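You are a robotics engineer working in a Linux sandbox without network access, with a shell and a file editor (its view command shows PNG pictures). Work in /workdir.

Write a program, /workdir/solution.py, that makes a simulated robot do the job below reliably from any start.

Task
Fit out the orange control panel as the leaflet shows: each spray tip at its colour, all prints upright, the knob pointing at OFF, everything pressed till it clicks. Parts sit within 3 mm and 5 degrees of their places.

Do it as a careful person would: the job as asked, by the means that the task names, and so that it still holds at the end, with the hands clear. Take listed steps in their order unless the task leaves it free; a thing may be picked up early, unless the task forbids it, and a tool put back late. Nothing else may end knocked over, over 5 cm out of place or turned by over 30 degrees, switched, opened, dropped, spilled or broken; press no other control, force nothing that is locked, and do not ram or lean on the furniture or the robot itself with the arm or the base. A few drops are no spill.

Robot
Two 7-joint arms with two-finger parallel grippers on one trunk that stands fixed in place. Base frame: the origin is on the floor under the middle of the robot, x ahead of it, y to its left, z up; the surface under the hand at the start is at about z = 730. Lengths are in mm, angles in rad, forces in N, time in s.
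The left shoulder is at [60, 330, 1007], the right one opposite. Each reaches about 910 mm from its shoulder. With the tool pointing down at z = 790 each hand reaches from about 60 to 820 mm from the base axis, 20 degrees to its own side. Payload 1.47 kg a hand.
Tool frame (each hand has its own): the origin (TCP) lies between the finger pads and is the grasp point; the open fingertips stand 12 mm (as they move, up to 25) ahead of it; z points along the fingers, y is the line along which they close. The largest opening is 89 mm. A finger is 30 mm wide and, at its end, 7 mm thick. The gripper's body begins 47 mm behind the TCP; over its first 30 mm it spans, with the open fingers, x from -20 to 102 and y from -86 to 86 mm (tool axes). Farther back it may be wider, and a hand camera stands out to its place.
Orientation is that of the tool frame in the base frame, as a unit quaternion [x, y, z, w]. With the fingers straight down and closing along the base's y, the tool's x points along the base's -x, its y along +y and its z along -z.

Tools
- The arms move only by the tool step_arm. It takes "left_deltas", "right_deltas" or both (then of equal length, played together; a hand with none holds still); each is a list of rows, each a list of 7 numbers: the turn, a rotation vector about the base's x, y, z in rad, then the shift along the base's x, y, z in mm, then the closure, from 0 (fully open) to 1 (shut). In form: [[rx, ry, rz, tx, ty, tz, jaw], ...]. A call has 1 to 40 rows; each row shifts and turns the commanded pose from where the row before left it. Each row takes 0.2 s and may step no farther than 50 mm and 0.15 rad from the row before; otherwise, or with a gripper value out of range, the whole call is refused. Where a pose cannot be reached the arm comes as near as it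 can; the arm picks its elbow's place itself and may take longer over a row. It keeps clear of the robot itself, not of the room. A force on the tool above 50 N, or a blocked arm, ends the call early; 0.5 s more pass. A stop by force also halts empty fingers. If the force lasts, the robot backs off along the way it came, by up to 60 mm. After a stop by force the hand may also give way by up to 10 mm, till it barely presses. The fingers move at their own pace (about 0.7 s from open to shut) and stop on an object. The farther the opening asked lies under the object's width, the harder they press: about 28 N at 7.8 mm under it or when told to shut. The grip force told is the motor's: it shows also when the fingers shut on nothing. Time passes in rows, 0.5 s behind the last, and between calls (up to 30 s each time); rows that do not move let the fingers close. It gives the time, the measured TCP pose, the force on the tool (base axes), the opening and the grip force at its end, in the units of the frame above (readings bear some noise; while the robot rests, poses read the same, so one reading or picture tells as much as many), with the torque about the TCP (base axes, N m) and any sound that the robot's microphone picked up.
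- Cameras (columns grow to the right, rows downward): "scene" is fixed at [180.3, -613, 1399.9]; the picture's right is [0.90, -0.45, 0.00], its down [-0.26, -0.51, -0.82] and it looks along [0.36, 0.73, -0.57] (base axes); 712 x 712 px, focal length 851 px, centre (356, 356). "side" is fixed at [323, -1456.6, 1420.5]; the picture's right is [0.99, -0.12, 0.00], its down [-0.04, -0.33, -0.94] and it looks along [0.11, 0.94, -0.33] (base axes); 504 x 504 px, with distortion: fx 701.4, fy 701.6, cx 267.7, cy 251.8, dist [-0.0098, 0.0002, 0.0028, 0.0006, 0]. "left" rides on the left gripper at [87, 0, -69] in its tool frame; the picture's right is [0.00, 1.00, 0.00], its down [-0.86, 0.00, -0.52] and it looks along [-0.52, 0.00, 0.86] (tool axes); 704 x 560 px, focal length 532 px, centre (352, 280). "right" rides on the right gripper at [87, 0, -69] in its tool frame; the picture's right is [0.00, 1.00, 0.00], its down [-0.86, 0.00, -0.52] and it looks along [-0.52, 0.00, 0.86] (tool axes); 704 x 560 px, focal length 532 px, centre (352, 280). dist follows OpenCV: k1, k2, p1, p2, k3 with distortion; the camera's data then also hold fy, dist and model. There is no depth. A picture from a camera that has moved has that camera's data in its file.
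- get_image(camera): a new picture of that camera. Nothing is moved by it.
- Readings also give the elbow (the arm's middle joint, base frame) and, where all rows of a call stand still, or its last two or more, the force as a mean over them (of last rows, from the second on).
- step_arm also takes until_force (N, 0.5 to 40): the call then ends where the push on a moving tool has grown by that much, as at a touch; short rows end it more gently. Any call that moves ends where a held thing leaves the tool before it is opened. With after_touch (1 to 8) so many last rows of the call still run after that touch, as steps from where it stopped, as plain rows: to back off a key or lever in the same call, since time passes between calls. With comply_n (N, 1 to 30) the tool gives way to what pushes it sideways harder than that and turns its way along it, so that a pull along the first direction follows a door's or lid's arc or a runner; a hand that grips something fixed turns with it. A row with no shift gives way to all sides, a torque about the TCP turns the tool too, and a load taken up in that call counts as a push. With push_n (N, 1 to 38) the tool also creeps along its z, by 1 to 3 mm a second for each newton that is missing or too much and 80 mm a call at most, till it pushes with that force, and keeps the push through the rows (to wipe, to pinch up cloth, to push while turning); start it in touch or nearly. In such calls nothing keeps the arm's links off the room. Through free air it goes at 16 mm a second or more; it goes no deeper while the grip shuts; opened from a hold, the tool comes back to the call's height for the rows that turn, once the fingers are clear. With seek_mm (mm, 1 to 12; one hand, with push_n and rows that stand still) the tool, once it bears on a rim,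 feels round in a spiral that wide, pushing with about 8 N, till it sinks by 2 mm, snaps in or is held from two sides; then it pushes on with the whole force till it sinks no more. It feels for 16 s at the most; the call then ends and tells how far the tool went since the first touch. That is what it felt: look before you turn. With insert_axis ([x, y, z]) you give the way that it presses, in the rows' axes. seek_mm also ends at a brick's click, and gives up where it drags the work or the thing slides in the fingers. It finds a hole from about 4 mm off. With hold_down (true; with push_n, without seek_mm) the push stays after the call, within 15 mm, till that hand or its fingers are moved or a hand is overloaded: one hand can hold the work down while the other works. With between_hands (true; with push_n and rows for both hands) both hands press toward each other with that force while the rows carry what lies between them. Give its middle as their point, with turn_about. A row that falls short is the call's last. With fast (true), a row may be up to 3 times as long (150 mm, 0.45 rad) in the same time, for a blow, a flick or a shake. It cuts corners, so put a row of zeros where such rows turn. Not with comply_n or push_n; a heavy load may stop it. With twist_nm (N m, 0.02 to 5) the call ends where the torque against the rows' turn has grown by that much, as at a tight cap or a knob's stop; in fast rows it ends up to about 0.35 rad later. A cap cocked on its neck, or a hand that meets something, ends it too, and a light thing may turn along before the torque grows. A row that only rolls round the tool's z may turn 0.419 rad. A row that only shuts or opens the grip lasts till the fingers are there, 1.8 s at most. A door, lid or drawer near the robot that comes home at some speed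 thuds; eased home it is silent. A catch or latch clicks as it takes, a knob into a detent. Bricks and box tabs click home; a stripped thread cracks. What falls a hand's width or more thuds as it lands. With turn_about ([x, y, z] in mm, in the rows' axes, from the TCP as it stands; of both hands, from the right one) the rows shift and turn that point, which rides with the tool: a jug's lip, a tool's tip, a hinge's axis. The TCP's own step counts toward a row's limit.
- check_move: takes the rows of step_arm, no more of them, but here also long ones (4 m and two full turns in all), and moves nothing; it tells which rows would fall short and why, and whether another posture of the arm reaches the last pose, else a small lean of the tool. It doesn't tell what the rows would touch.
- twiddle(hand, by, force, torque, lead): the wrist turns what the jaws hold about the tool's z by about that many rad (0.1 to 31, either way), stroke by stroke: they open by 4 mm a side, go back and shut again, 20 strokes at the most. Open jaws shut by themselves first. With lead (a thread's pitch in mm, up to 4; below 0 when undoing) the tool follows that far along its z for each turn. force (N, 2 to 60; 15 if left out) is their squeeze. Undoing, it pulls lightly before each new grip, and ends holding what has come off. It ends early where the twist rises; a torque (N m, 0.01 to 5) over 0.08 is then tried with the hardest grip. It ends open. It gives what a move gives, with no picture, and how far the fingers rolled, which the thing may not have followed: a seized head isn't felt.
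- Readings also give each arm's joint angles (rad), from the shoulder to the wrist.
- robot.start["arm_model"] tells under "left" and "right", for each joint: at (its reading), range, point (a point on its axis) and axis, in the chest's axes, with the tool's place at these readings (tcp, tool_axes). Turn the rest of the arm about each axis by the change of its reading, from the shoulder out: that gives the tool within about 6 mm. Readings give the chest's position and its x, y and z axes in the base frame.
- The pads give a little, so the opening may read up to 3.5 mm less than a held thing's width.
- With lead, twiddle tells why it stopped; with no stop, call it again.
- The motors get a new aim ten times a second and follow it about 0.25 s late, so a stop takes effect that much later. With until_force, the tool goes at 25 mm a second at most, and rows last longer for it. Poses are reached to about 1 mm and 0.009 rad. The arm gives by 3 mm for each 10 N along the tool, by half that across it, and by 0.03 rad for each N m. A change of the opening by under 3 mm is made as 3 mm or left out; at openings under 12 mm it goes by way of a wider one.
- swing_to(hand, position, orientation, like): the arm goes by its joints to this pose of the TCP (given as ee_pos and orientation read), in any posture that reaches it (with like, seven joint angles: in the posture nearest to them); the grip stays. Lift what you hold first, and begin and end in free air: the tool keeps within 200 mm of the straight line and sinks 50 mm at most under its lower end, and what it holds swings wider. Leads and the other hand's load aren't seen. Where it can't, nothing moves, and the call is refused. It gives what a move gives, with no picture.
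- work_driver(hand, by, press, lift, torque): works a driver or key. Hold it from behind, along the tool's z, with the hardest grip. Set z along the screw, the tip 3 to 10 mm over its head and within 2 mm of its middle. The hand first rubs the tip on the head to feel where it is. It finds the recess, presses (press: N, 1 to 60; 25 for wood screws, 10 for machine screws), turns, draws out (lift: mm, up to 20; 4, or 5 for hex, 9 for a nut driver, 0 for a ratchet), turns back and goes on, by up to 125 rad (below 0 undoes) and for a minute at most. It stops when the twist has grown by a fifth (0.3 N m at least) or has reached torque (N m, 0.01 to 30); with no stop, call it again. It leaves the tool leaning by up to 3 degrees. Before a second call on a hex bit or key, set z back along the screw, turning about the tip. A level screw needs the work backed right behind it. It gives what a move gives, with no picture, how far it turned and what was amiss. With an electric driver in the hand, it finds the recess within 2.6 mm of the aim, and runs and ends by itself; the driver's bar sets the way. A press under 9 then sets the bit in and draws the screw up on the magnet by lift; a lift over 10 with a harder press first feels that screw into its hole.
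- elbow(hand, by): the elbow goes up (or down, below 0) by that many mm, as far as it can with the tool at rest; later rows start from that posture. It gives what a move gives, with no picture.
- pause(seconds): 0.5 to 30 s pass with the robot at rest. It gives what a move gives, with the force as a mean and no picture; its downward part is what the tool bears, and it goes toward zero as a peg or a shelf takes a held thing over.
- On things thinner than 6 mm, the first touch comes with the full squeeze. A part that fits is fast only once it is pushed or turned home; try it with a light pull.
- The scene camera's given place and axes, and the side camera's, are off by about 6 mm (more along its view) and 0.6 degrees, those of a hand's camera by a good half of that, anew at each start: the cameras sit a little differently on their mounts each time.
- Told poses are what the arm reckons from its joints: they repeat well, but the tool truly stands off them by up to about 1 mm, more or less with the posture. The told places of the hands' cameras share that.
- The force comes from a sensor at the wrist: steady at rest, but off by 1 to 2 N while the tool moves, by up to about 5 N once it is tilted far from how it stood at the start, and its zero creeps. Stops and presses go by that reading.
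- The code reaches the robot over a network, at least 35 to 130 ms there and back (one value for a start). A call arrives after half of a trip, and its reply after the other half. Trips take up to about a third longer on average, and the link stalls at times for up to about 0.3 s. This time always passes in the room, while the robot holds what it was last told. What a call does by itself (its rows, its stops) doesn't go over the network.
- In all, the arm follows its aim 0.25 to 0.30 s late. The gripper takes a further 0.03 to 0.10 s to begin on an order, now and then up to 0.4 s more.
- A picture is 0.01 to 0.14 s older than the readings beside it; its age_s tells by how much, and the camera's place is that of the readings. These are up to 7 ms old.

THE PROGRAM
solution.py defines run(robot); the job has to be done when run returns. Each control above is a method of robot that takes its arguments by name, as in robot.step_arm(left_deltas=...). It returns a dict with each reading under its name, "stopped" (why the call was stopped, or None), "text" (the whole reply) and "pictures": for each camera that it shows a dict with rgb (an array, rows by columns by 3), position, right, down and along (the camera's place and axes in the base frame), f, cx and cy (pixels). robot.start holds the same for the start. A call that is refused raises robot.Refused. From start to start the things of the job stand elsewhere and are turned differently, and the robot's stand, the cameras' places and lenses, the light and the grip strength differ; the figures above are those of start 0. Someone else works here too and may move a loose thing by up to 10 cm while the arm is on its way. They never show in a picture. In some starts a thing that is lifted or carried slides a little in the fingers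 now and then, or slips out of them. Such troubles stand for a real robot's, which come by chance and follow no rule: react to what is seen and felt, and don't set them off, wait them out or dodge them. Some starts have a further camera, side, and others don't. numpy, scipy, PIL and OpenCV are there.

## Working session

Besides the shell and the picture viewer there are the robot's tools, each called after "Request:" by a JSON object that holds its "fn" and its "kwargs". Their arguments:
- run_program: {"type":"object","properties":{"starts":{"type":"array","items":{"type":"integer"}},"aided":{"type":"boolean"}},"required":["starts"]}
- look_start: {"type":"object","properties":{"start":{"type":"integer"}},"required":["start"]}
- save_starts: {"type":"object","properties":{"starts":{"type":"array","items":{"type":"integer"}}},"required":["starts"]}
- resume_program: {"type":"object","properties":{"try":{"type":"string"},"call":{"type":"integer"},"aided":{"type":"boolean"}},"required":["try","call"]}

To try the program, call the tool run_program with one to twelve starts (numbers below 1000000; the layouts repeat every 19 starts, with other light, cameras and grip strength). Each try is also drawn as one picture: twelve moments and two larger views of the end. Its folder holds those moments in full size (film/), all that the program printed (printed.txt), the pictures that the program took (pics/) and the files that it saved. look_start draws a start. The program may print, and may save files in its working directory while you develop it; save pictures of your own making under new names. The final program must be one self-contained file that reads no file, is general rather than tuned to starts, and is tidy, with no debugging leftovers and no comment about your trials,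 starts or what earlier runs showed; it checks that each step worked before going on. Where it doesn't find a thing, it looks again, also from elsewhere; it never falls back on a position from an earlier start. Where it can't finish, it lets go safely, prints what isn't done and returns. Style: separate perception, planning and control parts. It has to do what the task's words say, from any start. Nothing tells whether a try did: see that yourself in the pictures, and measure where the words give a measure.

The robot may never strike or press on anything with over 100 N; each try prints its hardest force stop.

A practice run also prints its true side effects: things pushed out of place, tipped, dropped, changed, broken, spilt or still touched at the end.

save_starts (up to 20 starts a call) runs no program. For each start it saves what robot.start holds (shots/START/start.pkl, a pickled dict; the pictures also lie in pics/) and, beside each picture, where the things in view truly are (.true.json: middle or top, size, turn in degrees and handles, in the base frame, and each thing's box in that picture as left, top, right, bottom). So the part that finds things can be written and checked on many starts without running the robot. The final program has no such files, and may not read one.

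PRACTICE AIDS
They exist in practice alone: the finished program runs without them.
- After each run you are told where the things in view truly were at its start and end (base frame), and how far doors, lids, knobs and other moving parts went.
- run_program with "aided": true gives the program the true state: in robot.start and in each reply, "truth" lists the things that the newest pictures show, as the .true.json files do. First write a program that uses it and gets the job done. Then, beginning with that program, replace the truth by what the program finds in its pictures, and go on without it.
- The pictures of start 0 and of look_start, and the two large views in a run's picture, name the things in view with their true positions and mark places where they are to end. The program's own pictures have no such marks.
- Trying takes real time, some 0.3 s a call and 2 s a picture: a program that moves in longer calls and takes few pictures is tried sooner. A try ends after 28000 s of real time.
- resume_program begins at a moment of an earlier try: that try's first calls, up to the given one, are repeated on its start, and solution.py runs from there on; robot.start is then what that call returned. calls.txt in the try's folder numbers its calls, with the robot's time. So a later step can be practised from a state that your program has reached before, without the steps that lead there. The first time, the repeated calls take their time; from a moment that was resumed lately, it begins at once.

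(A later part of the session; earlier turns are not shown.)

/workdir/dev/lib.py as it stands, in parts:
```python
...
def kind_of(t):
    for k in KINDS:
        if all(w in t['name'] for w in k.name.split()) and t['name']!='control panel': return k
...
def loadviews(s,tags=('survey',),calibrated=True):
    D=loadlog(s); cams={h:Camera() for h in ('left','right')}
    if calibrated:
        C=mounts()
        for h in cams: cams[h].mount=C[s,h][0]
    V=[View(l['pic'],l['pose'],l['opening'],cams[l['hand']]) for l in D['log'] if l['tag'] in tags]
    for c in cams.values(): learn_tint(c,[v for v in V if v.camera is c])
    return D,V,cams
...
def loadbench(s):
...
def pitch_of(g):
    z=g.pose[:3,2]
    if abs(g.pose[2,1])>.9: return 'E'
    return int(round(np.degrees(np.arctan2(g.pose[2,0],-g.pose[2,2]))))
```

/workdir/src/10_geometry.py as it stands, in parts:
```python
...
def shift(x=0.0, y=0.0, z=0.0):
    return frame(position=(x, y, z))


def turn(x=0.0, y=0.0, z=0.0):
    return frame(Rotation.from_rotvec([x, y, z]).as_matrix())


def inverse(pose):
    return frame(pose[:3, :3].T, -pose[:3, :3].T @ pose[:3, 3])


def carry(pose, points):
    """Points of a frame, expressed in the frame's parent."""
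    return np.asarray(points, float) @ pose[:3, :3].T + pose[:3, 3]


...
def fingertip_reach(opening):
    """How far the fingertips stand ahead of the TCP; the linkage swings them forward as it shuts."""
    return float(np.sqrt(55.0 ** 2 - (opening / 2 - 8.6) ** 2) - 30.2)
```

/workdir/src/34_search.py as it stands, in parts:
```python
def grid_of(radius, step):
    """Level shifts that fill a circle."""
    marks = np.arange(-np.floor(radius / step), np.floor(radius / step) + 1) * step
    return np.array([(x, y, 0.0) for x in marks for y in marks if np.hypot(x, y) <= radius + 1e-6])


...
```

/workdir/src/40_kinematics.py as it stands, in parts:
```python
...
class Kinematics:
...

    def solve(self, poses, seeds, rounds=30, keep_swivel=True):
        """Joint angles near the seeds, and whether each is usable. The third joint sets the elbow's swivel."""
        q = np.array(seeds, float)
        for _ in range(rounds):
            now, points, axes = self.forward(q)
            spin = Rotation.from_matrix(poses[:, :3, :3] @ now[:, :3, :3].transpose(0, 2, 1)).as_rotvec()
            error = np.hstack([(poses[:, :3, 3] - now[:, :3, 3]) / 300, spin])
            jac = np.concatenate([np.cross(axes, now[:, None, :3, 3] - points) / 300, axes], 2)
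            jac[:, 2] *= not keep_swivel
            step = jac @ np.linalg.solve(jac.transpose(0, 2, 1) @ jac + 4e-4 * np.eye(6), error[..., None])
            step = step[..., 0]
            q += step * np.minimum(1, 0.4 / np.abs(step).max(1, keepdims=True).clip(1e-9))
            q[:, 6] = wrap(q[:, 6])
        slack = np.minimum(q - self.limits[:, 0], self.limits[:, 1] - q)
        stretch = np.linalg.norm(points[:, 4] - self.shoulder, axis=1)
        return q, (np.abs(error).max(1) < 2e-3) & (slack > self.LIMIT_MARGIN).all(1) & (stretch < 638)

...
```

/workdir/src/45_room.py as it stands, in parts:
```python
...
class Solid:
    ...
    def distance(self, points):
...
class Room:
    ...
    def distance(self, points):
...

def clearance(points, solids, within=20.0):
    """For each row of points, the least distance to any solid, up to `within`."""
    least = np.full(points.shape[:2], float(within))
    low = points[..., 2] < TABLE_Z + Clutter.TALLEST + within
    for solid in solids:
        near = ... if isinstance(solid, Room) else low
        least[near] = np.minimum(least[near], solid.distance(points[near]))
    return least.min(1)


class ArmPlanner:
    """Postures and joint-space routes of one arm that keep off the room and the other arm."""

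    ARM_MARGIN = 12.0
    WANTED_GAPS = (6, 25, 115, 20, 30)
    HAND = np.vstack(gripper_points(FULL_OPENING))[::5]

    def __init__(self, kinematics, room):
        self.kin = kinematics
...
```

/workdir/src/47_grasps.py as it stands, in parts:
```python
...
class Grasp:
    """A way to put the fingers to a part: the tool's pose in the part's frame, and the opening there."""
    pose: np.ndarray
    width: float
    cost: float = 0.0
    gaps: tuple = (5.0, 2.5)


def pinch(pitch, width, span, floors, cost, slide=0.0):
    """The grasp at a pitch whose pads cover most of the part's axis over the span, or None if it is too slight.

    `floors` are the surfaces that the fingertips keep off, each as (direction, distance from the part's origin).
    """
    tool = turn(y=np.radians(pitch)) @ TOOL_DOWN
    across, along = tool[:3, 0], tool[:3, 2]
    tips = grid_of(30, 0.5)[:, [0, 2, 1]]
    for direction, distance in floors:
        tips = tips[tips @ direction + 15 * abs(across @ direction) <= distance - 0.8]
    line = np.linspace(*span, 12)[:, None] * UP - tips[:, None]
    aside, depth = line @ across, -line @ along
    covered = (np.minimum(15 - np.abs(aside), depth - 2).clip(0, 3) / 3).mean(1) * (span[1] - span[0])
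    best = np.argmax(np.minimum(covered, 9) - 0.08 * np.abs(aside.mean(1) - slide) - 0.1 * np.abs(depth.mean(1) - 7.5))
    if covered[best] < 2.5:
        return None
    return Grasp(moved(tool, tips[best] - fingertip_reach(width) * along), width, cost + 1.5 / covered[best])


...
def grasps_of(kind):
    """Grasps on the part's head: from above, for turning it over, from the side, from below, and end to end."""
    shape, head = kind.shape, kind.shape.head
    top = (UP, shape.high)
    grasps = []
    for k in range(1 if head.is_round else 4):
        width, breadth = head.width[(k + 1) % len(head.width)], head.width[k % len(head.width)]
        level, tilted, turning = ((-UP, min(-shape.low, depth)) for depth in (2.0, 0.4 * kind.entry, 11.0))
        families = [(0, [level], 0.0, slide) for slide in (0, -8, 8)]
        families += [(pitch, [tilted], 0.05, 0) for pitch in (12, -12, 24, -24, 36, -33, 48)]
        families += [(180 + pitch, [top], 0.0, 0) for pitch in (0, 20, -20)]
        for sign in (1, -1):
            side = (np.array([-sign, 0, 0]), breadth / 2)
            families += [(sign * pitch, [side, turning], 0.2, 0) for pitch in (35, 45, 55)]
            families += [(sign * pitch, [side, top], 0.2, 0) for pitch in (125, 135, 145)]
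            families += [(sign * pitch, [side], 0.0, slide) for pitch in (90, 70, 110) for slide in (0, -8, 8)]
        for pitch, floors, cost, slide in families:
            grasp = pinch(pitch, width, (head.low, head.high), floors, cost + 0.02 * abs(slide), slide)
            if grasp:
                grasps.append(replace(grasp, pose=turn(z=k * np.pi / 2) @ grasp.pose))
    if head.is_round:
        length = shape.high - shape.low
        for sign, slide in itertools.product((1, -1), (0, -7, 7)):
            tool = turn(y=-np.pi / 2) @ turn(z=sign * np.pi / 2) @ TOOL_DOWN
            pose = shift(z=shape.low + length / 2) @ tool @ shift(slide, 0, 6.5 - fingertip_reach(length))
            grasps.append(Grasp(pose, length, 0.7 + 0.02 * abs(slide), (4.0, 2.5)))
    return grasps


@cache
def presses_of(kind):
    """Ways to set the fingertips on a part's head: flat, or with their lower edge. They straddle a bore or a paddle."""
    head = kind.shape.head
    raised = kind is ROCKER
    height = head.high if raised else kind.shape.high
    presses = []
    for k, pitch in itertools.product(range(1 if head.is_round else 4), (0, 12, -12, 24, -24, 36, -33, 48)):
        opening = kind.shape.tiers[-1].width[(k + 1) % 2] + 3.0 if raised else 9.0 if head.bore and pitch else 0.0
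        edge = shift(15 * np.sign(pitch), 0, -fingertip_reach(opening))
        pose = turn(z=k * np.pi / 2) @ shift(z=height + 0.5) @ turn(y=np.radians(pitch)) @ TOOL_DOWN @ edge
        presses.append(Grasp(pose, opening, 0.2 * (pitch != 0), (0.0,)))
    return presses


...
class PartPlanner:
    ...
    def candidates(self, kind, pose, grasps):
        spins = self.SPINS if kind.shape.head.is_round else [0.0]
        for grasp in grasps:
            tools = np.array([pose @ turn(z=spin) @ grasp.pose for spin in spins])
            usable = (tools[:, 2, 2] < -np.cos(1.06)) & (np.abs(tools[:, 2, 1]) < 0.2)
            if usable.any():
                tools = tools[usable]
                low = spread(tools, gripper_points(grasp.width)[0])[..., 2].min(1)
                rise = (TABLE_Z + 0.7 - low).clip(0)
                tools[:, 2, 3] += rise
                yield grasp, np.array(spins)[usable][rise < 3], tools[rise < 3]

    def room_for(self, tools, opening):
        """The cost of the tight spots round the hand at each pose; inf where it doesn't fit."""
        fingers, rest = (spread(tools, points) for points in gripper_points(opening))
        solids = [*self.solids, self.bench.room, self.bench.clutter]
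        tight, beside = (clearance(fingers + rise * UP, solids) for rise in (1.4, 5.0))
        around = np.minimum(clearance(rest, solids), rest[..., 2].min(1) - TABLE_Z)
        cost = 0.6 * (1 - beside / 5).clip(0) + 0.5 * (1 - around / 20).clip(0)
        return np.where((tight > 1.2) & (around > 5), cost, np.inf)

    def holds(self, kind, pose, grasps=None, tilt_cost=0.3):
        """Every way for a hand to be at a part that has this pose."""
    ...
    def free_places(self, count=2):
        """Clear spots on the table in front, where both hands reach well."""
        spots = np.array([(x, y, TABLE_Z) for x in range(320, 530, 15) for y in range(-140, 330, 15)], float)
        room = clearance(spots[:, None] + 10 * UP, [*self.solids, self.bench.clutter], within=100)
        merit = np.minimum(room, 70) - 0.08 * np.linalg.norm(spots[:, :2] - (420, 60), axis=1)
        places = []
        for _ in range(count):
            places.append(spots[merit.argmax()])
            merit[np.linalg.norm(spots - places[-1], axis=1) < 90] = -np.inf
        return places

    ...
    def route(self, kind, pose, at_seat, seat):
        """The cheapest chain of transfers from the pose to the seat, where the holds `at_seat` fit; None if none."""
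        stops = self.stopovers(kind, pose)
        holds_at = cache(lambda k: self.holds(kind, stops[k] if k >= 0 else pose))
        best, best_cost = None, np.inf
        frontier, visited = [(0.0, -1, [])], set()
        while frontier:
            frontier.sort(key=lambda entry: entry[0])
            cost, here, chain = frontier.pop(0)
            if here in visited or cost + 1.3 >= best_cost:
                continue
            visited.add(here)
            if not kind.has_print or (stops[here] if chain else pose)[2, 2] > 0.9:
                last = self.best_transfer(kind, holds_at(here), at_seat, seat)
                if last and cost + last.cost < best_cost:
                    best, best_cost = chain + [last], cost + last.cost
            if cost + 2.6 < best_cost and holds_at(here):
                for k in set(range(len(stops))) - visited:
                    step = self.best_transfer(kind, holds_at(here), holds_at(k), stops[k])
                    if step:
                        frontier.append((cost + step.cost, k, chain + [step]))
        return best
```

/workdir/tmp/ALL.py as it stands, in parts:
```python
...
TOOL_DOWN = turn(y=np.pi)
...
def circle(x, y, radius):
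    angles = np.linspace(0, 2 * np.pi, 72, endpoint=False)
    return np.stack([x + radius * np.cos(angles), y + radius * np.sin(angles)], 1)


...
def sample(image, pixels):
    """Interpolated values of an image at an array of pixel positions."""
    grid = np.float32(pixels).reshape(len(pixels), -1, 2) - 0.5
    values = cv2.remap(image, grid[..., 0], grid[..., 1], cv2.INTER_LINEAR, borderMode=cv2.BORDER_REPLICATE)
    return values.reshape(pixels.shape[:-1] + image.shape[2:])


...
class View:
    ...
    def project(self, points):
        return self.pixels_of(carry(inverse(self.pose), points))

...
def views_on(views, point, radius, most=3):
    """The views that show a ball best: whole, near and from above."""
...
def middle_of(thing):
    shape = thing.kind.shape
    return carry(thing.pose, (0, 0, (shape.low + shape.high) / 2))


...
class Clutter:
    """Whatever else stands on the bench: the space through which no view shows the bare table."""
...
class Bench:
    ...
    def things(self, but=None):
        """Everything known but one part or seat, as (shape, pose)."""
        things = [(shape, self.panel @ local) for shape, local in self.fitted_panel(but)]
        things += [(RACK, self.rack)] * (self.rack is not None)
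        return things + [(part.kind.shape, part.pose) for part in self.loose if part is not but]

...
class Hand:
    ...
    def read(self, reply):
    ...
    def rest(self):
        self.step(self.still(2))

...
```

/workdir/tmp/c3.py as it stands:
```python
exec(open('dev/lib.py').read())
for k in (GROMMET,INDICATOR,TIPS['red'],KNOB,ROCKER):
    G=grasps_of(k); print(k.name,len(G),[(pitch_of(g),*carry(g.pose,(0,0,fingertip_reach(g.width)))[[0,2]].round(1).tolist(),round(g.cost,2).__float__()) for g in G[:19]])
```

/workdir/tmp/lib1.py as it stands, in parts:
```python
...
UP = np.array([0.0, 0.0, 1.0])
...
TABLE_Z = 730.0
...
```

View /workdir/tmp/m1.jpg

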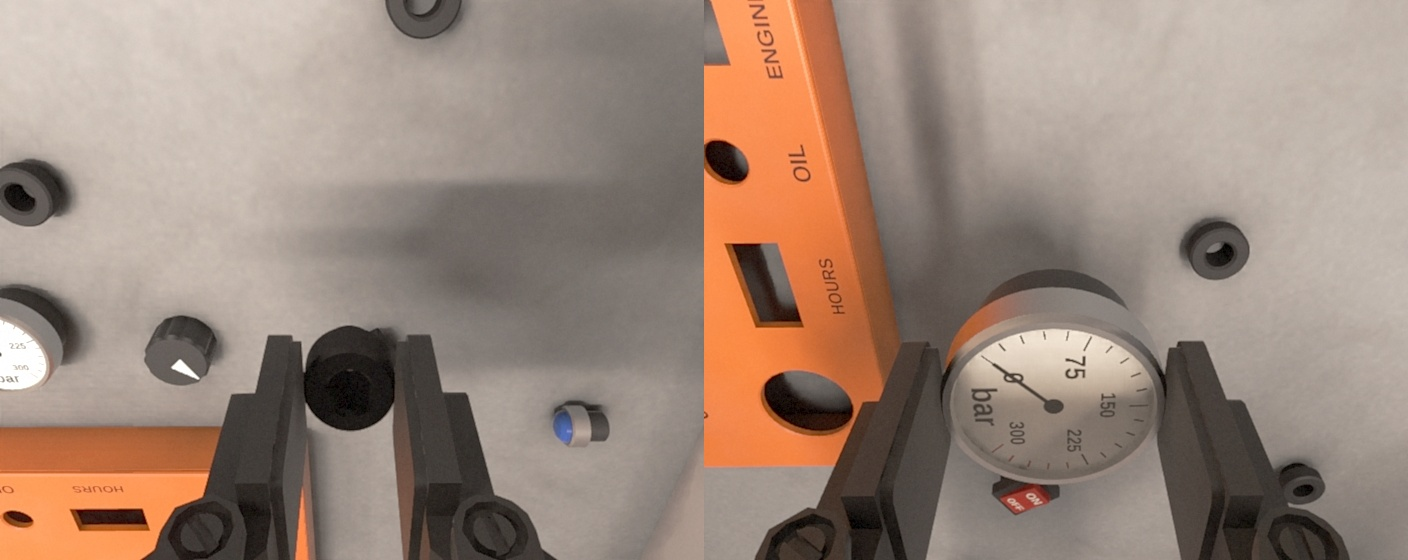

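```bash
cd /workdir && python3 - <<'E'
p='/workdir/src/47_grasps.py'; s=open(p).read()
s=s.replace("(np.minimum(15 - np.abs(aside), depth - 2).clip(0, 3) / 3).mean(1)","np.minimum((13 - np.abs(aside)) / 5, (depth - 1.5) / 2.5).clip(0, 1).mean(1)")
s=s.replace("- 0.08 * np.abs(aside.mean(1) - slide)","- 0.15 * np.abs(aside.mean(1) - slide)")
s=s.replace("(0, -8, 8)","(0, -7, 7)")
open(p,'w').write(s)
p='/workdir/src/45_room.py'; s=open(p).read()
old=s[s.index("def clearance("):s.index("class ArmPlanner")]
new='''def clearance(points, solids, within):
    """For each row of points, the least distance to any of the solids, up to `within`."""
    least = np.full(points.shape[:2], float(within))
    low = points[..., 2] < TABLE_Z + Clutter.TALLEST + within
    if low.any():
        points = points[low]
        centre = points.mean(0)
        extent = np.linalg.norm(points - centre, axis=1).max() + within
        for solid in solids:
            if solid.distance(centre[None])[0] < extent:
                least[low] = np.minimum(least[low], solid.distance(points))
    return least.min(1)


'''
s=s.replace(old,new)
open(p,'w').write(s)
p='/workdir/src/47_grasps.py'; s=open(p).read()
s=s.replace('''        solids = [*self.solids, self.bench.room, self.bench.clutter]
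        tight, beside = (clearance(fingers + rise * UP, solids) for rise in (1.4, 5.0))
        around = np.minimum(clearance(rest, solids), rest[..., 2].min(1) - TABLE_Z)
''','''        solids = [*self.solids, self.bench.clutter]
        tight, beside = (clearance(fingers + rise * UP, [*solids, self.bench.room], 5) for rise in (1.4, 5.0))
        around = np.minimum(self.bench.room.distance(rest), rest[..., 2] - TABLE_Z).min(1)
        around = np.minimum(around, clearance(rest, solids, 20))
''')
s=s.replace("within=100","100")
open(p,'w').write(s)
E
python3 tmp/c3.py; python3 -m cProfile -s tottime tmp/c4.py 0 | head -30
```

```text
grommet 35 [(0, 0.0, -1.0, 0.26), (0, -7.0, -1.0, 0.4), (0, 7.0, -1.0, 0.4), (12, -8.5, 1.5, 0.35), (-12, 8.5, 1.5, 0.35), (24, -9.5, 4.5, 0.41), (-24, 9.5, 4.5, 0.41), (36, -9.5, 7.0, 0.43), (-33, 9.5, 6.5, 0.44), (48, -9.0, 9.5, 0.46), (180, 0.0, 6.5, 0.4), (90, -7.5, 4.0, 0.2), (90, -7.5, 8.5, 0.34), (90, -7.5, -1.0, 0.34), (70, -7.0, 1.0, 0.2), (70, -7.0, 6.0, 0.34), (70, -5.5, -3.0, 0.34), (110, -7.0, 6.5, 0.2), (110, -5.5, 11.0, 0.34)]
indicator 43 [(0, 0.0, -1.0, 0.26), (0, -7.0, -1.0, 0.4), (0, 7.0, -1.0, 0.4), (12, -5.5, -1.5, 0.26), (-12, 5.5, -1.5, 0.26), (24, -9.5, 1.5, 0.26), (-24, 9.5, 1.5, 0.26), (36, -9.5, 4.5, 0.28), (-33, 9.5, 3.5, 0.27), (48, -9.0, 6.5, 0.28), (180, 0.0, 9.5, 0.23), (-160, 9.0, 4.5, 0.31), (160, -9.0, 4.5, 0.31), (35, 2.5, -1.5, 0.56), (45, 0.5, 0.5, 0.7), (55, -1.5, 2.5, 0.75), (90, -7.5, 4.0, 0.19), (90, -7.5, 8.5, 0.33), (90, -7.5, -0.5, 0.33)]
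red tip 43 [(0, 0.0, 0.0, 0.13), (0, -7.0, 0.0, 0.27), (0, 7.0, 0.0, 0.27), (12, -1.5, 0.0, 0.18), (-12, 1.5, 0.0, 0.18), (24, -3.0, 0.5, 0.17), (-24, 3.0, 0.5, 0.17), (36, -3.5, 2.5, 0.18), (-33, 3.5, 2.0, 0.18), (48, -3.5, 5.0, 0.21), (180, 0.0, 14.0, 0.14), (-160, 9.5, 8.5, 0.17), (160, -9.5, 8.5, 0.17), (35, 2.5, -1.5, 0.37), (45, 0.5, 0.5, 0.37), (55, -1.5, 2.5, 0.36), (90, -7.5, 7.5, 0.1), (90, -7.5, 14.5, 0.28), (90, -7.5, 0.5, 0.28)]
knob 49 [(0, 0.0, 1.5, 0.11), (0, -7.0, 1.5, 0.25), (0, 7.0, 1.5, 0.25), (12, -1.0, 4.0, 0.18), (-12, 1.0, 4.0, 0.18), (24, -2.0, 7.0, 0.22), (-24, 2.0, 7.0, 0.22), (36, -6.0, 10.0, 0.22), (-33, 5.0, 9.0, 0.22), (48, -6.5, 12.0, 0.21), (180, 0.0, 16.5, 0.11), (-160, 1.0, 12.0, 0.16), (160, -1.0, 12.0, 0.16), (35, -2.5, 9.5, 0.41), (45, -4.0, 11.5, 0.42), (55, -6.0, 13.5, 0.38), (125, -6.0, 5.0, 0.37), (135, -4.0, 6.5, 0.42), (145, -2.5, 8.5, 0.41)]
rocker 148 [(0, 0.0, -1.0, 0.26), (0, -7.0, -1.0, 0.4), (0, 7.0, -1.0, 0.4), (12, -3.5, -2.0, 0.26), (-12, 3.5, -2.0, 0.26), (24, -9.0, 1.0, 0.26), (-24, 9.0, 1.0, 0.26), (36, -9.5, 3.5, 0.26), (-33, 9.5, 3.0, 0.26), (48, -9.0, 6.0, 0.27), (180, 0.0, 9.5, 0.23), (-160, 9.0, 4.5, 0.32), (160, -9.0, 4.5, 0.32), (35, 1.5, -1.5, 0.52), (45, 0.0, 0.5, 0.65), (55, -2.0, 2.5, 0.65), (90, -7.5, 4.0, 0.19), (90, -7.5, 8.5, 0.34), (90, -7.5, -1.0, 0.34)]
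0 gro:l0(1.3) gro:l0(1.4) gro:l12(1.5) gro:l0(1.3) gro:l12(1.5) met:l0(1.2) gau:l0(1.2) roc:l12(1.4) ind:l-35>l0(3.5) kno:l0(1.1) red:l12(1.2) yel:l-35(2.2) gre:rE>r-35(4.1) bla:r48(2.4) whi:lE>r-35(4.4) 54s
         30299623 function calls (30281923 primitive calls) in 54.727 seconds

   Ordered by: internal time

   ncalls  tottime  percall  cumtime  percall filename:lineno(function)
      731    9.665    0.013   10.902    0.015 ALL:578(grid_of)
    52206    7.257    0.000    9.661    0.000 ALL:901(forward)
  1494088    5.613    0.000    5.613    0.000 {method 'reduce' of 'numpy.ufunc' objects}
   544167    5.045    0.000   11.890    0.000 ALL:963(distance)
    12912    3.518    0.000    3.518    0.000 {built-in method numpy._core._multiarray_umath.c_einsum}
     2641    3.022    0.001   17.371    0.007 ALL:917(solve)
   533218    1.624    0.000    1.925    0.000 shape_base.py:380(stack)
   563260    1.565    0.000    4.093    0.000 _linalg.py:2623(norm)
   125977    1.306    0.000    1.306    0.000 {built-in method numpy.array}
      731    1.056    0.001   12.304    0.017 ALL:1126(pinch)
    14128    1.051    0.000   15.006    0.001 ALL:994(clearance)
   717807    0.905    0.000    1.244    0.000 _twodim_base_impl.py:176(eye)
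    45684    0.735    0.000    1.926    0.000 numeric.py:1556(cross)
    46635    0.688    0.000    1.327    0.000 numeric.py:2373(isclose)
    45670    0.686    0.000    1.036    0.000 _linalg.py:382(solve)
   378786    0.572    0.000    0.903    0.000 numeric.py:1420(normalize_axis_tuple)
      910    0.549    0.001    2.722    0.003 ALL:1053(gaps)
    18813    0.524    0.000    1.607    0.000 ALL:979(distance)
    88391    0.434    0.000    0.668    0.000 ALL:44(turn)
   189343    0.418    0.000    1.493    0.000 numeric.py:1482(moveaxis)
    37774    0.393    0.000    0.400    0.000 ALL:52(carry)
   105375    0.386    0.000    0.686    0.000 _shape_base_impl.py:1211(tile)
    46635    0.280    0.000    0.416    0.000 _linalg.py:2380(det)
     2695    0.255    0.000    1.681    0.001 ALL:1227(candidates)
```

```bash
cd /workdir && python3 - <<'E'
p='/workdir/src/34_search.py'; s=open(p).read()
s=s.replace('''    return np.array([(x, y, 0.0) for x in marks for y in marks if np.hypot(x, y) <= radius + 1e-6])
''','''    points = np.stack(np.meshgrid(marks, marks, [0.0]), -1).reshape(-1, 3)
    return points[np.linalg.norm(points, axis=1) <= radius + 1e-6]
''')
open(p,'w').write(s)
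p='/workdir/src/40_kinematics.py'; s=open(p).read()
s=s.replace("rounds=30","rounds=16")
s=s.replace('''            jac = np.concatenate''','''            if np.abs(error).max() < 2e-4:
                break
            jac = np.concatenate''')
open(p,'w').write(s)
E
export OMP_NUM_THREADS=1 OPENBLAS_NUM_THREADS=1; (python3 tmp/c4.py 0 1 2 3 4 5 6 7 8 9 > tmp/o1.txt 2>&1 &) ; timeout 570 python3 tmp/c4.py 10 11 12 13 14 15 16 17 18 > tmp/o2.txt 2>&1; sleep 5; cat tmp/o1.txt tmp/o2.txt
```

```text
0 gro:l0(1.3) gro:l0(1.4) gro:l12(1.5) gro:l0(1.3) gro:l12(1.5) met:l0(1.2) gau:l0(1.2) roc:l12(1.4) ind:l-35>l0(3.5) kno:l0(1.1) red:l12(1.2) yel:l-35(2.2) gre:rE>r-35(4.1) bla:r48(2.4) whi:lE>r-35(4.4) 27s
1 gro:l0(1.4) gro:l24(2.1) gro:l24(1.6) gro:l0(1.3) gro:l0(1.5) met:l0(1.2) gau:l0(1.2) roc:l12(1.3) ind:l-90>r-35>l0(4.8) kno:l0(1.1) red:l0(1.1) yel:l55(2.4) gre:l12(1.2) whi:l-45(2.6) bla:lE>r-35(4.1) 25s
2 gro:l0(1.5) gro:l12(1.5) gro:l-24(1.9) gro:l0(1.5) gro:l0(1.3) met:l12(1.3)p12 gau:l12(1.3)p12 roc:l0(1.3) ind:l90>r-35>l0(4.6) kno:l0(1.1) red:rE>l-35(4.1) yel:r-45(3.0) gre:r-55(3.3) whi:l0(1.1) bla:l12(1.2) 29s
3 gro:l0(1.3) gro:l0(1.3) gro:l12(1.5) gro:l-12(1.8) gro:r0(1.3) met:l0(1.3) gau:l0(1.2) roc:l12(1.3) ind:l90>r-35>l0(4.7) kno:l0(1.1) red:l12(1.2) yel:l55(2.3) gre:r55(2.5) whi:l0(1.1) bla:r-45(2.9) 21s
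4 gro:l12(1.4) gro:l0(1.3) gro:l0(1.3) gro:l12(1.5) gro:l12(1.6)p12 met:l0(1.2) gau:l0(1.2) roc:l12(1.5) ind:l55>l0(3.8) kno:l0(1.1) red:l12(1.2) yel:l55(2.4) gre:l110>l-35(3.8) whi:r-45(2.8) bla:l12(1.2)p12 23s
5 gro:l12(1.5)p12 gro:l12(1.6)p12 gro:l12(1.6)p24 gro:l24(1.7)p24 gro:l24(1.6)p24 met:l0(1.2) gau:l12(1.3) roc:l12(1.3) ind:l-35>l0(3.4) kno:l12(1.2)p12 red:l12(1.3)p12 yel:l55(2.4)p12 gre:rE>l-35(4.1)p24 whi:l-35(2.2)p24 bla:l24(1.4)p24 17s
6 gro:l0(1.6) gro:l0(1.4) gro:l0(1.5) gro:l-24(2.0) gro:l12(1.5) met:l0(1.2) gau:l0(1.2) roc:l0(1.3) ind:l110>r-35>l0(4.9) kno:l0(1.2) red:l12(1.2) yel:l-35(2.2) gre:r110>r-35(3.4) whi:l-35(2.5) bla:r90>r-35(3.3) 21s
7 gro:l0(1.3) gro:l0(1.3) gro:l0(1.3) gro:l-12(1.4) gro:l-24(1.9) met:l0(1.2) gau:l0(1.2) roc:l12(1.3) ind:l110>l-35>l0(4.6) kno:l0(1.1) red:l0(1.1) yel:l-35(2.3) gre:l110>l-35(3.4) whi:rE>l-35(4.0) bla:l0(1.1) 23s
8 gro:l0(1.5) gro:l0(1.3) gro:l0(1.3) gro:l12(1.4) gro:l12(1.4)p12 met:l0(1.2) gau:l0(1.2) roc:l12(1.4) ind:l-35>l0(3.3) kno:l0(1.1) red:l12(1.2) yel:r55(2.3) gre:r-45(2.6) whi:r-35(2.2) bla:l12(1.2)p12 15s
10 gro:l0(1.4) gro:l0(1.3) gro:l0(1.3) gro:l0(1.5) gro:l-24(2.0) met:l0(1.3) gau:l0(1.2) roc:l-24(1.8) ind:l55>l0(3.7) kno:l0(1.1) red:l12(1.2) yel:l-35(2.2) gre:l-35(2.6) whi:lE>r-35(4.4) bla:r-90>r-35(4.2) 28s
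11 gro:l0(1.4) gro:l-12(1.4) gro:l0(1.3) gro:l0(1.4) gro:l0(1.4) met:l0(1.2) gau:l0(1.2) roc:l12(1.3) ind:l110>l-35>l0(4.9) kno:l0(1.1) red:l12(1.2) yel:l-35(2.2) gre:r110>r-35(3.4) whi:l-90>r-35(3.3) FAIL [('black tip',)] at=366 25s
12 gro:l-24(1.9) gro:l0(1.3) gro:l0(1.4) gro:l12(1.4) gro:l0(1.3) met:l0(1.2) gau:l0(1.2) roc:l-12(1.4) ind:l55>l0(3.8) kno:l0(1.1) red:l12(1.2) gre:l-45(2.9) whi:l0(1.1) bla:r55(2.5) FAIL [('yellow tip',)] at=271 23s
13 gro:l24(1.6) gro:l0(1.3) gro:l12(1.4) gro:l0(1.3) gro:l0(1.3) met:l0(1.2) gau:l0(1.2) roc:l12(1.3) ind:l55>l0(3.6) kno:l0(1.1) yel:l-35(2.3) gre:r-70>r-35(3.9) whi:l-45(2.5) bla:r55(2.4) FAIL [('red tip',)] at=265 22s
14 gro:l0(1.4) gro:l-12(1.7) gro:l-12(1.7) gro:l0(1.4) gro:l0(1.4) met:l0(1.2) gau:l0(1.2) roc:l0(1.5) ind:r-35>l0(3.3) kno:l0(1.1) yel:l0(1.1) gre:r110>r-35(3.5) whi:l-90>r-35(3.3) bla:l0(1.2) FAIL [('red tip',)] at=291 26s
15 gro:l0(1.3) gro:l12(1.7) gro:l0(1.3) gro:l0(1.4) gro:l0(1.5)p12 met:l0(1.2) gau:l0(1.2) roc:l0(1.4) ind:l110>l-35>l0(5.1) kno:l0(1.1) yel:r55(2.4) gre:r110>l-35(3.5) whi:l0(1.1) FAIL [('red tip',), ('black tip',)] at=248 19s
16 gro:l-12(1.6) gro:l0(1.3) gro:l0(1.4) gro:l12(1.5)p12 gro:l12(1.4)p24 met:r24(1.4) gau:l0(1.2) roc:l0(1.3) ind:l55>l0(3.6) kno:l0(1.3) red:l12(1.2) yel:l0(1.1) gre:l12(1.2) whi:l12(1.2)p12 bla:l12(1.2)p24 15s
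17 gro:l-12(1.7) gro:l-24(1.8) gro:l0(1.3) gro:l12(1.4) gro:l0(1.3) met:l0(1.2) gau:l0(1.2) roc:l0(1.3) ind:l55>l0(3.6) kno:l0(1.1) red:rE>l-35(4.2) yel:l55(2.3) gre:rE>r-35(4.4) whi:l0(1.1) bla:l0(1.1) 24s
18 gro:l0(1.3) gro:l0(1.5) gro:l0(1.3) gro:l0(1.4) gro:l12(1.5)p12 met:l0(1.2) gau:l-12(1.4) roc:l0(1.3) ind:l55>l0(3.6) kno:l0(1.1) red:r90>l-35(4.3) yel:l55(2.3) gre:r110>l-35(3.6) whi:l0(1.2) bla:lE>l-35(4.1)p12 27s
```

```bash
cd /workdir && sleep 20; tail -1 tmp/o1.txt; cat > tmp/c5.py <<'E'
exec(open('dev/lib.py').read())
tiles=[]
for s,names in ((9,('black tip',)),(11,('black tip',)),(12,('yellow tip',)),(13,('red tip',)),(14,('red tip',)),(15,('red tip','black tip')),(18,('black tip',))):
    D,V,cams=loadviews(s,('survey','panel')); b,arms=loadbench(s)
    for n in names:
        p=[x for x in b.loose if x.kind.name==n][0]; c=middle_of(p)
        v=views_on(V,c,25)[0]
        xs,ys=np.meshgrid(np.arange(70,-70,-1/3),np.arange(70,-70,-1/3),indexing='ij')
        P=np.stack([xs+c[0],ys+c[1],0*xs+743],-1)
        im=sample(v.rgb,v.project(P)); im=(255*(im/im.max())**.7).astype(np.uint8)[...,::-1].copy()
        for sh,pose in b.things():
            q=carry(pose,sh.rim_points)
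            for x,y,_ in q: cv2.circle(im,(int((c[1]+70-y)*3),int((c[0]+70-x)*3)),0,(0,255,0),-1)
        g=b.clutter.distance(P*(1,1,0)+(0,0,745))<0; im[g]=im[g]*.6+(100,0,0)
        cv2.putText(im,f'{s} {n}',(5,20),0,.6,(255,255,255),2); tiles.append(im)
        t=[t for t in D['truth'] if kind_of(t) is p.kind][0]; print(s,n,t['centre'],t['yaw'],t['tilt'],c.round(1),round(p.score,2))
cv2.imwrite('tmp/m1.jpg',np.vstack([np.hstack(tiles[i:i+4]) for i in (0,4)]))
E
python3 tmp/c5.py
```

```text
9 gro:l0(1.3) gro:l12(1.4) gro:l0(1.3) gro:l0(1.4) gro:l12(1.5)p12 met:l0(1.2) gau:l0(1.2) roc:l12(1.4) ind:l55>l0(3.7) kno:l0(1.1) yel:l55(2.3) gre:r-70>r-35(3.9) whi:r48(2.4) FAIL [('red tip',), ('black tip',)] at=227 20s
9 black tip [633.0, -118.0, 741.0] -21.0 90 [ 634.  -119.3  741.3] 0.41
11 black tip [582.0, -54.0, 741.0] -23.0 90 [581.9 -54.2 741.3] 0.38
12 yellow tip [556.0, 2.0, 741.0] 74.0 90 [557.2   1.9 741. ] 0.53
13 red tip [636.0, -73.0, 741.0] -67.0 90 [636.7 -73.6 741.8] 0.52
14 red tip [692.0, -122.0, 741.0] -31.0 90 [ 692.8 -123.5  741.6] 0.51
15 red tip [654.0, -120.0, 741.0] 27.0 90 [ 654.5 -120.9  741.6] 0.62
15 black tip [593.0, -54.0, 741.0] 173.0 90 [593.1 -53.9 740.9] 0.39
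18 black tip [591.0, -117.0, 741.0] 173.0 90 [ 589.5 -116.8  740.6] 0.39
```

View /workdir/tmp/m1.jpg

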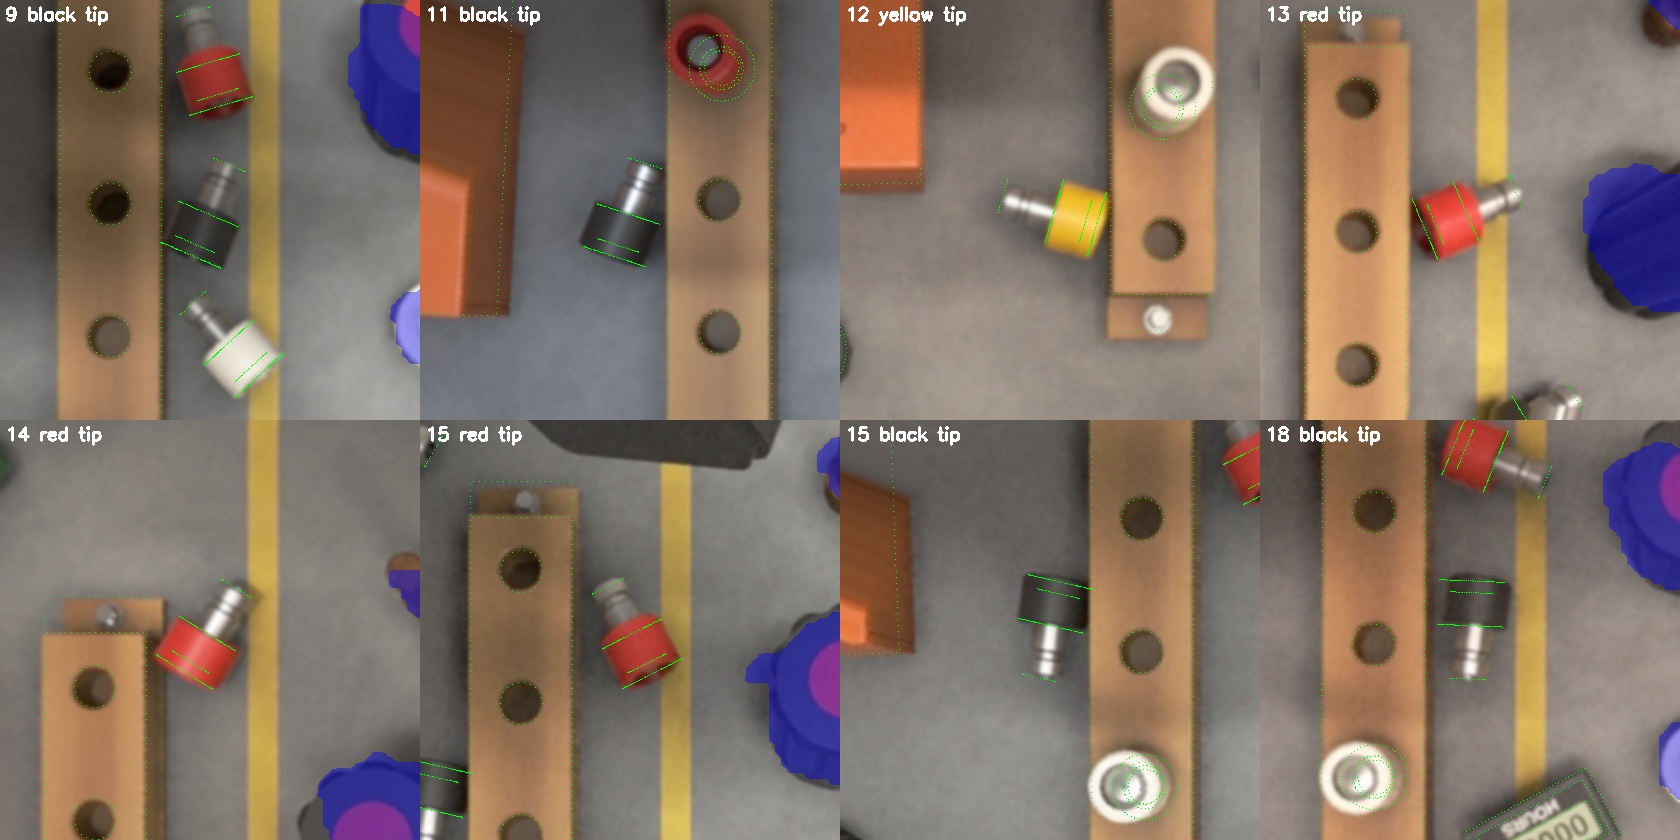

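```bash
cd /workdir && python3 - <<'E'
p='/workdir/src/47_grasps.py'; s=open(p).read()
old=s[s.index("    if head.is_round:\n        length"):s.index("@cache\ndef presses_of")]
new='''    return grasps + cornerwise_grasps(shape)


def cornerwise_grasps(shape):
    """Grasps by the ends or corners of a round part that lies too close to something for a grasp on its head."""
    grasps = []
    for yaw in np.radians([angle for angle in range(0, 360, 15) if angle % 180 and shape.head.is_round]):
        tool = turn(y=-np.pi / 2) @ turn(z=yaw) @ TOOL_DOWN
        x, y, _ = carry(inverse(tool), shape.rim_points).T
        touches = np.array([x[y > y.max() - 0.2].mean(), x[y < y.min() + 0.2].mean()])
        width = np.ptp(y)
        skew = np.arctan2(np.ptp(touches), width)
        for slide in (0, -5, 5, -9, 9):
            if skew < 0.45 and abs(slide) + np.ptp(touches) / 2 < 11.5:
                pose = tool @ shift(touches.mean() + slide, y.max() - width / 2, 6.5 - fingertip_reach(width))
                cost = 0.7 + 0.4 * (abs(np.cos(yaw)) > 0.1) + skew + 0.04 * abs(slide)
                grasps.append(Grasp(pose, width, cost, (4.0, 2.5), is_rough=True))
    return grasps


'''
s=s.replace(old,new)
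s=s.replace("    gaps: tuple = (5.0, 2.5)\n","    gaps: tuple = (5.0, 2.5)\n    is_rough: bool = False\n")
s=s.replace("for pitch in (90, 70, 110) for slide in (0, -7, 7)]","for pitch in (90, 70, 110) for slide in (0, -7, 7)]\n            families += [(sign * 90, [side], 0.1, sign * slide) for slide in (11, 14)]")
s=s.replace('''    best = np.argmax(np.minimum(covered, 9) - 0.15 * np.abs(aside.mean(1) - slide) - 0.1 * np.abs(depth.mean(1) - 7.5))
''','''    astray = np.abs(aside.mean(1) - slide) * (2.0 if slide else 0.15) + 0.1 * np.abs(depth.mean(1) - 7.5)
    best = np.argmax(np.minimum(covered, 9) - astray)
''')
s=s.replace('''        spins = self.SPINS if kind.shape.head.is_round else [0.0]
        for grasp in grasps:
            tools = np.array([pose @ turn(z=spin) @ grasp.pose for spin in spins])
''','''        spins = self.SPINS if kind.shape.head.is_round else self.SPINS[:1]
        spun = np.array([pose @ turn(z=spin) for spin in spins])
        for grasp in grasps:
            tools = spun @ grasp.pose
''').replace("np.array(spins)[usable]","spins[usable]")
s=s.replace('''        holds_at = cache(lambda k: self.holds(kind, stops[k] if k >= 0 else pose))
''','''        first = self.holds(kind, pose)
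        grasps = [grasp for grasp in grasps_of(kind) if not grasp.is_rough or any(hold.grasp is grasp for hold in first)]
        holds_at = cache(lambda k: self.holds(kind, stops[k], grasps) if k >= 0 else first)
''')
open(p,'w').write(s)
p='/workdir/dev/lib.py'; s=open(p).read()
s=s.replace("if abs(g.pose[2,1])>.9: return 'E'","if g.is_rough: return 'E%d'%round(np.degrees(np.arccos(abs(g.pose[2,1]))))")
open(p,'w').write(s)
E
export OMP_NUM_THREADS=1 OPENBLAS_NUM_THREADS=1; (python3 tmp/c4.py 9 11 12 0 > tmp/o1.txt 2>&1 &) ; timeout 570 python3 tmp/c4.py 13 14 15 18 > tmp/o2.txt 2>&1; sleep 15; cat tmp/o1.txt tmp/o2.txt | sed 's/gro:.*kno:[^ ]* //'
```

```text
9 red:rE0>l-35(5.0) yel:l55(2.3) gre:r-70>r-35(3.9) whi:r48(2.4) bla:rE30>r-35(4.6)p12 36s
11 red:l12(1.2) yel:l-35(2.2) gre:r110>r-35(3.4) whi:l-90>r-35(3.3) FAIL [('black tip',)] at=366 40s
12 red:l12(1.2) yel:l90>l-35(4.4) gre:l-45(2.9) whi:l0(1.1) bla:r55(2.5) 30s
0 red:l12(1.2) yel:l-35(2.2) gre:rE0>r-35(4.1) whi:lE0>r-35(4.6) bla:r48(2.4) 28s
13 red:r90>l-35(4.5) yel:l-35(2.3) gre:r-70>r-35(3.9) whi:l-45(2.5) bla:r55(2.4) 36s
14 red:rE30>r-35(4.4) yel:l0(1.1) gre:r110>r-35(3.5) whi:l-90>r-35(3.3) bla:l0(1.2) 42s
15 red:rE30>l-35(4.6) yel:r55(2.4) gre:r110>l-35(3.5) whi:l0(1.1) bla:lE0>r-35(4.6)p12 33s
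18 red:r90>l-35(3.9) yel:l55(2.3) gre:r110>l-35(3.6) whi:l0(1.2) bla:rE0>l-35(4.2)p12 38s
```

```bash
cd /workdir && python3 - <<'E'
p='/workdir/src/47_grasps.py'; s=open(p).read()
s=s.replace("for angle in range(0, 360, 15) if","for angle in np.arange(0, 360, 7.5) if")
s=s.replace('''        for slide in (0, -5, 5, -9, 9):
            if skew < 0.45 and abs(slide) + np.ptp(touches) / 2 < 11.5:
''','''        if skew < 0.45 and np.ptp(touches) < 16:
            for slide in np.linspace(-1, 1, 5) * (12 - np.ptp(touches) / 2):
''')
open(p,'w').write(s)
E
export OMP_NUM_THREADS=1 OPENBLAS_NUM_THREADS=1; (python3 tmp/c4.py 9  > tmp/o1.txt 2>&1 &) ; timeout 570 python3 tmp/c4.py 11 > tmp/o2.txt 2>&1; sleep 5; cat tmp/o1.txt tmp/o2.txt | sed 's/gro:.*kno:[^ ]* //'
```

```text
9 red:rE0>l-35(4.6) yel:l55(2.3) gre:r-70>r-35(3.9) whi:r48(2.4) bla:rE30>r-35(4.6)p12 51s
11 red:l12(1.2) yel:l-35(2.2) gre:r110>r-35(3.4) whi:l-90>r-35(3.3) bla:lE0>r-35(4.9) 71s
```

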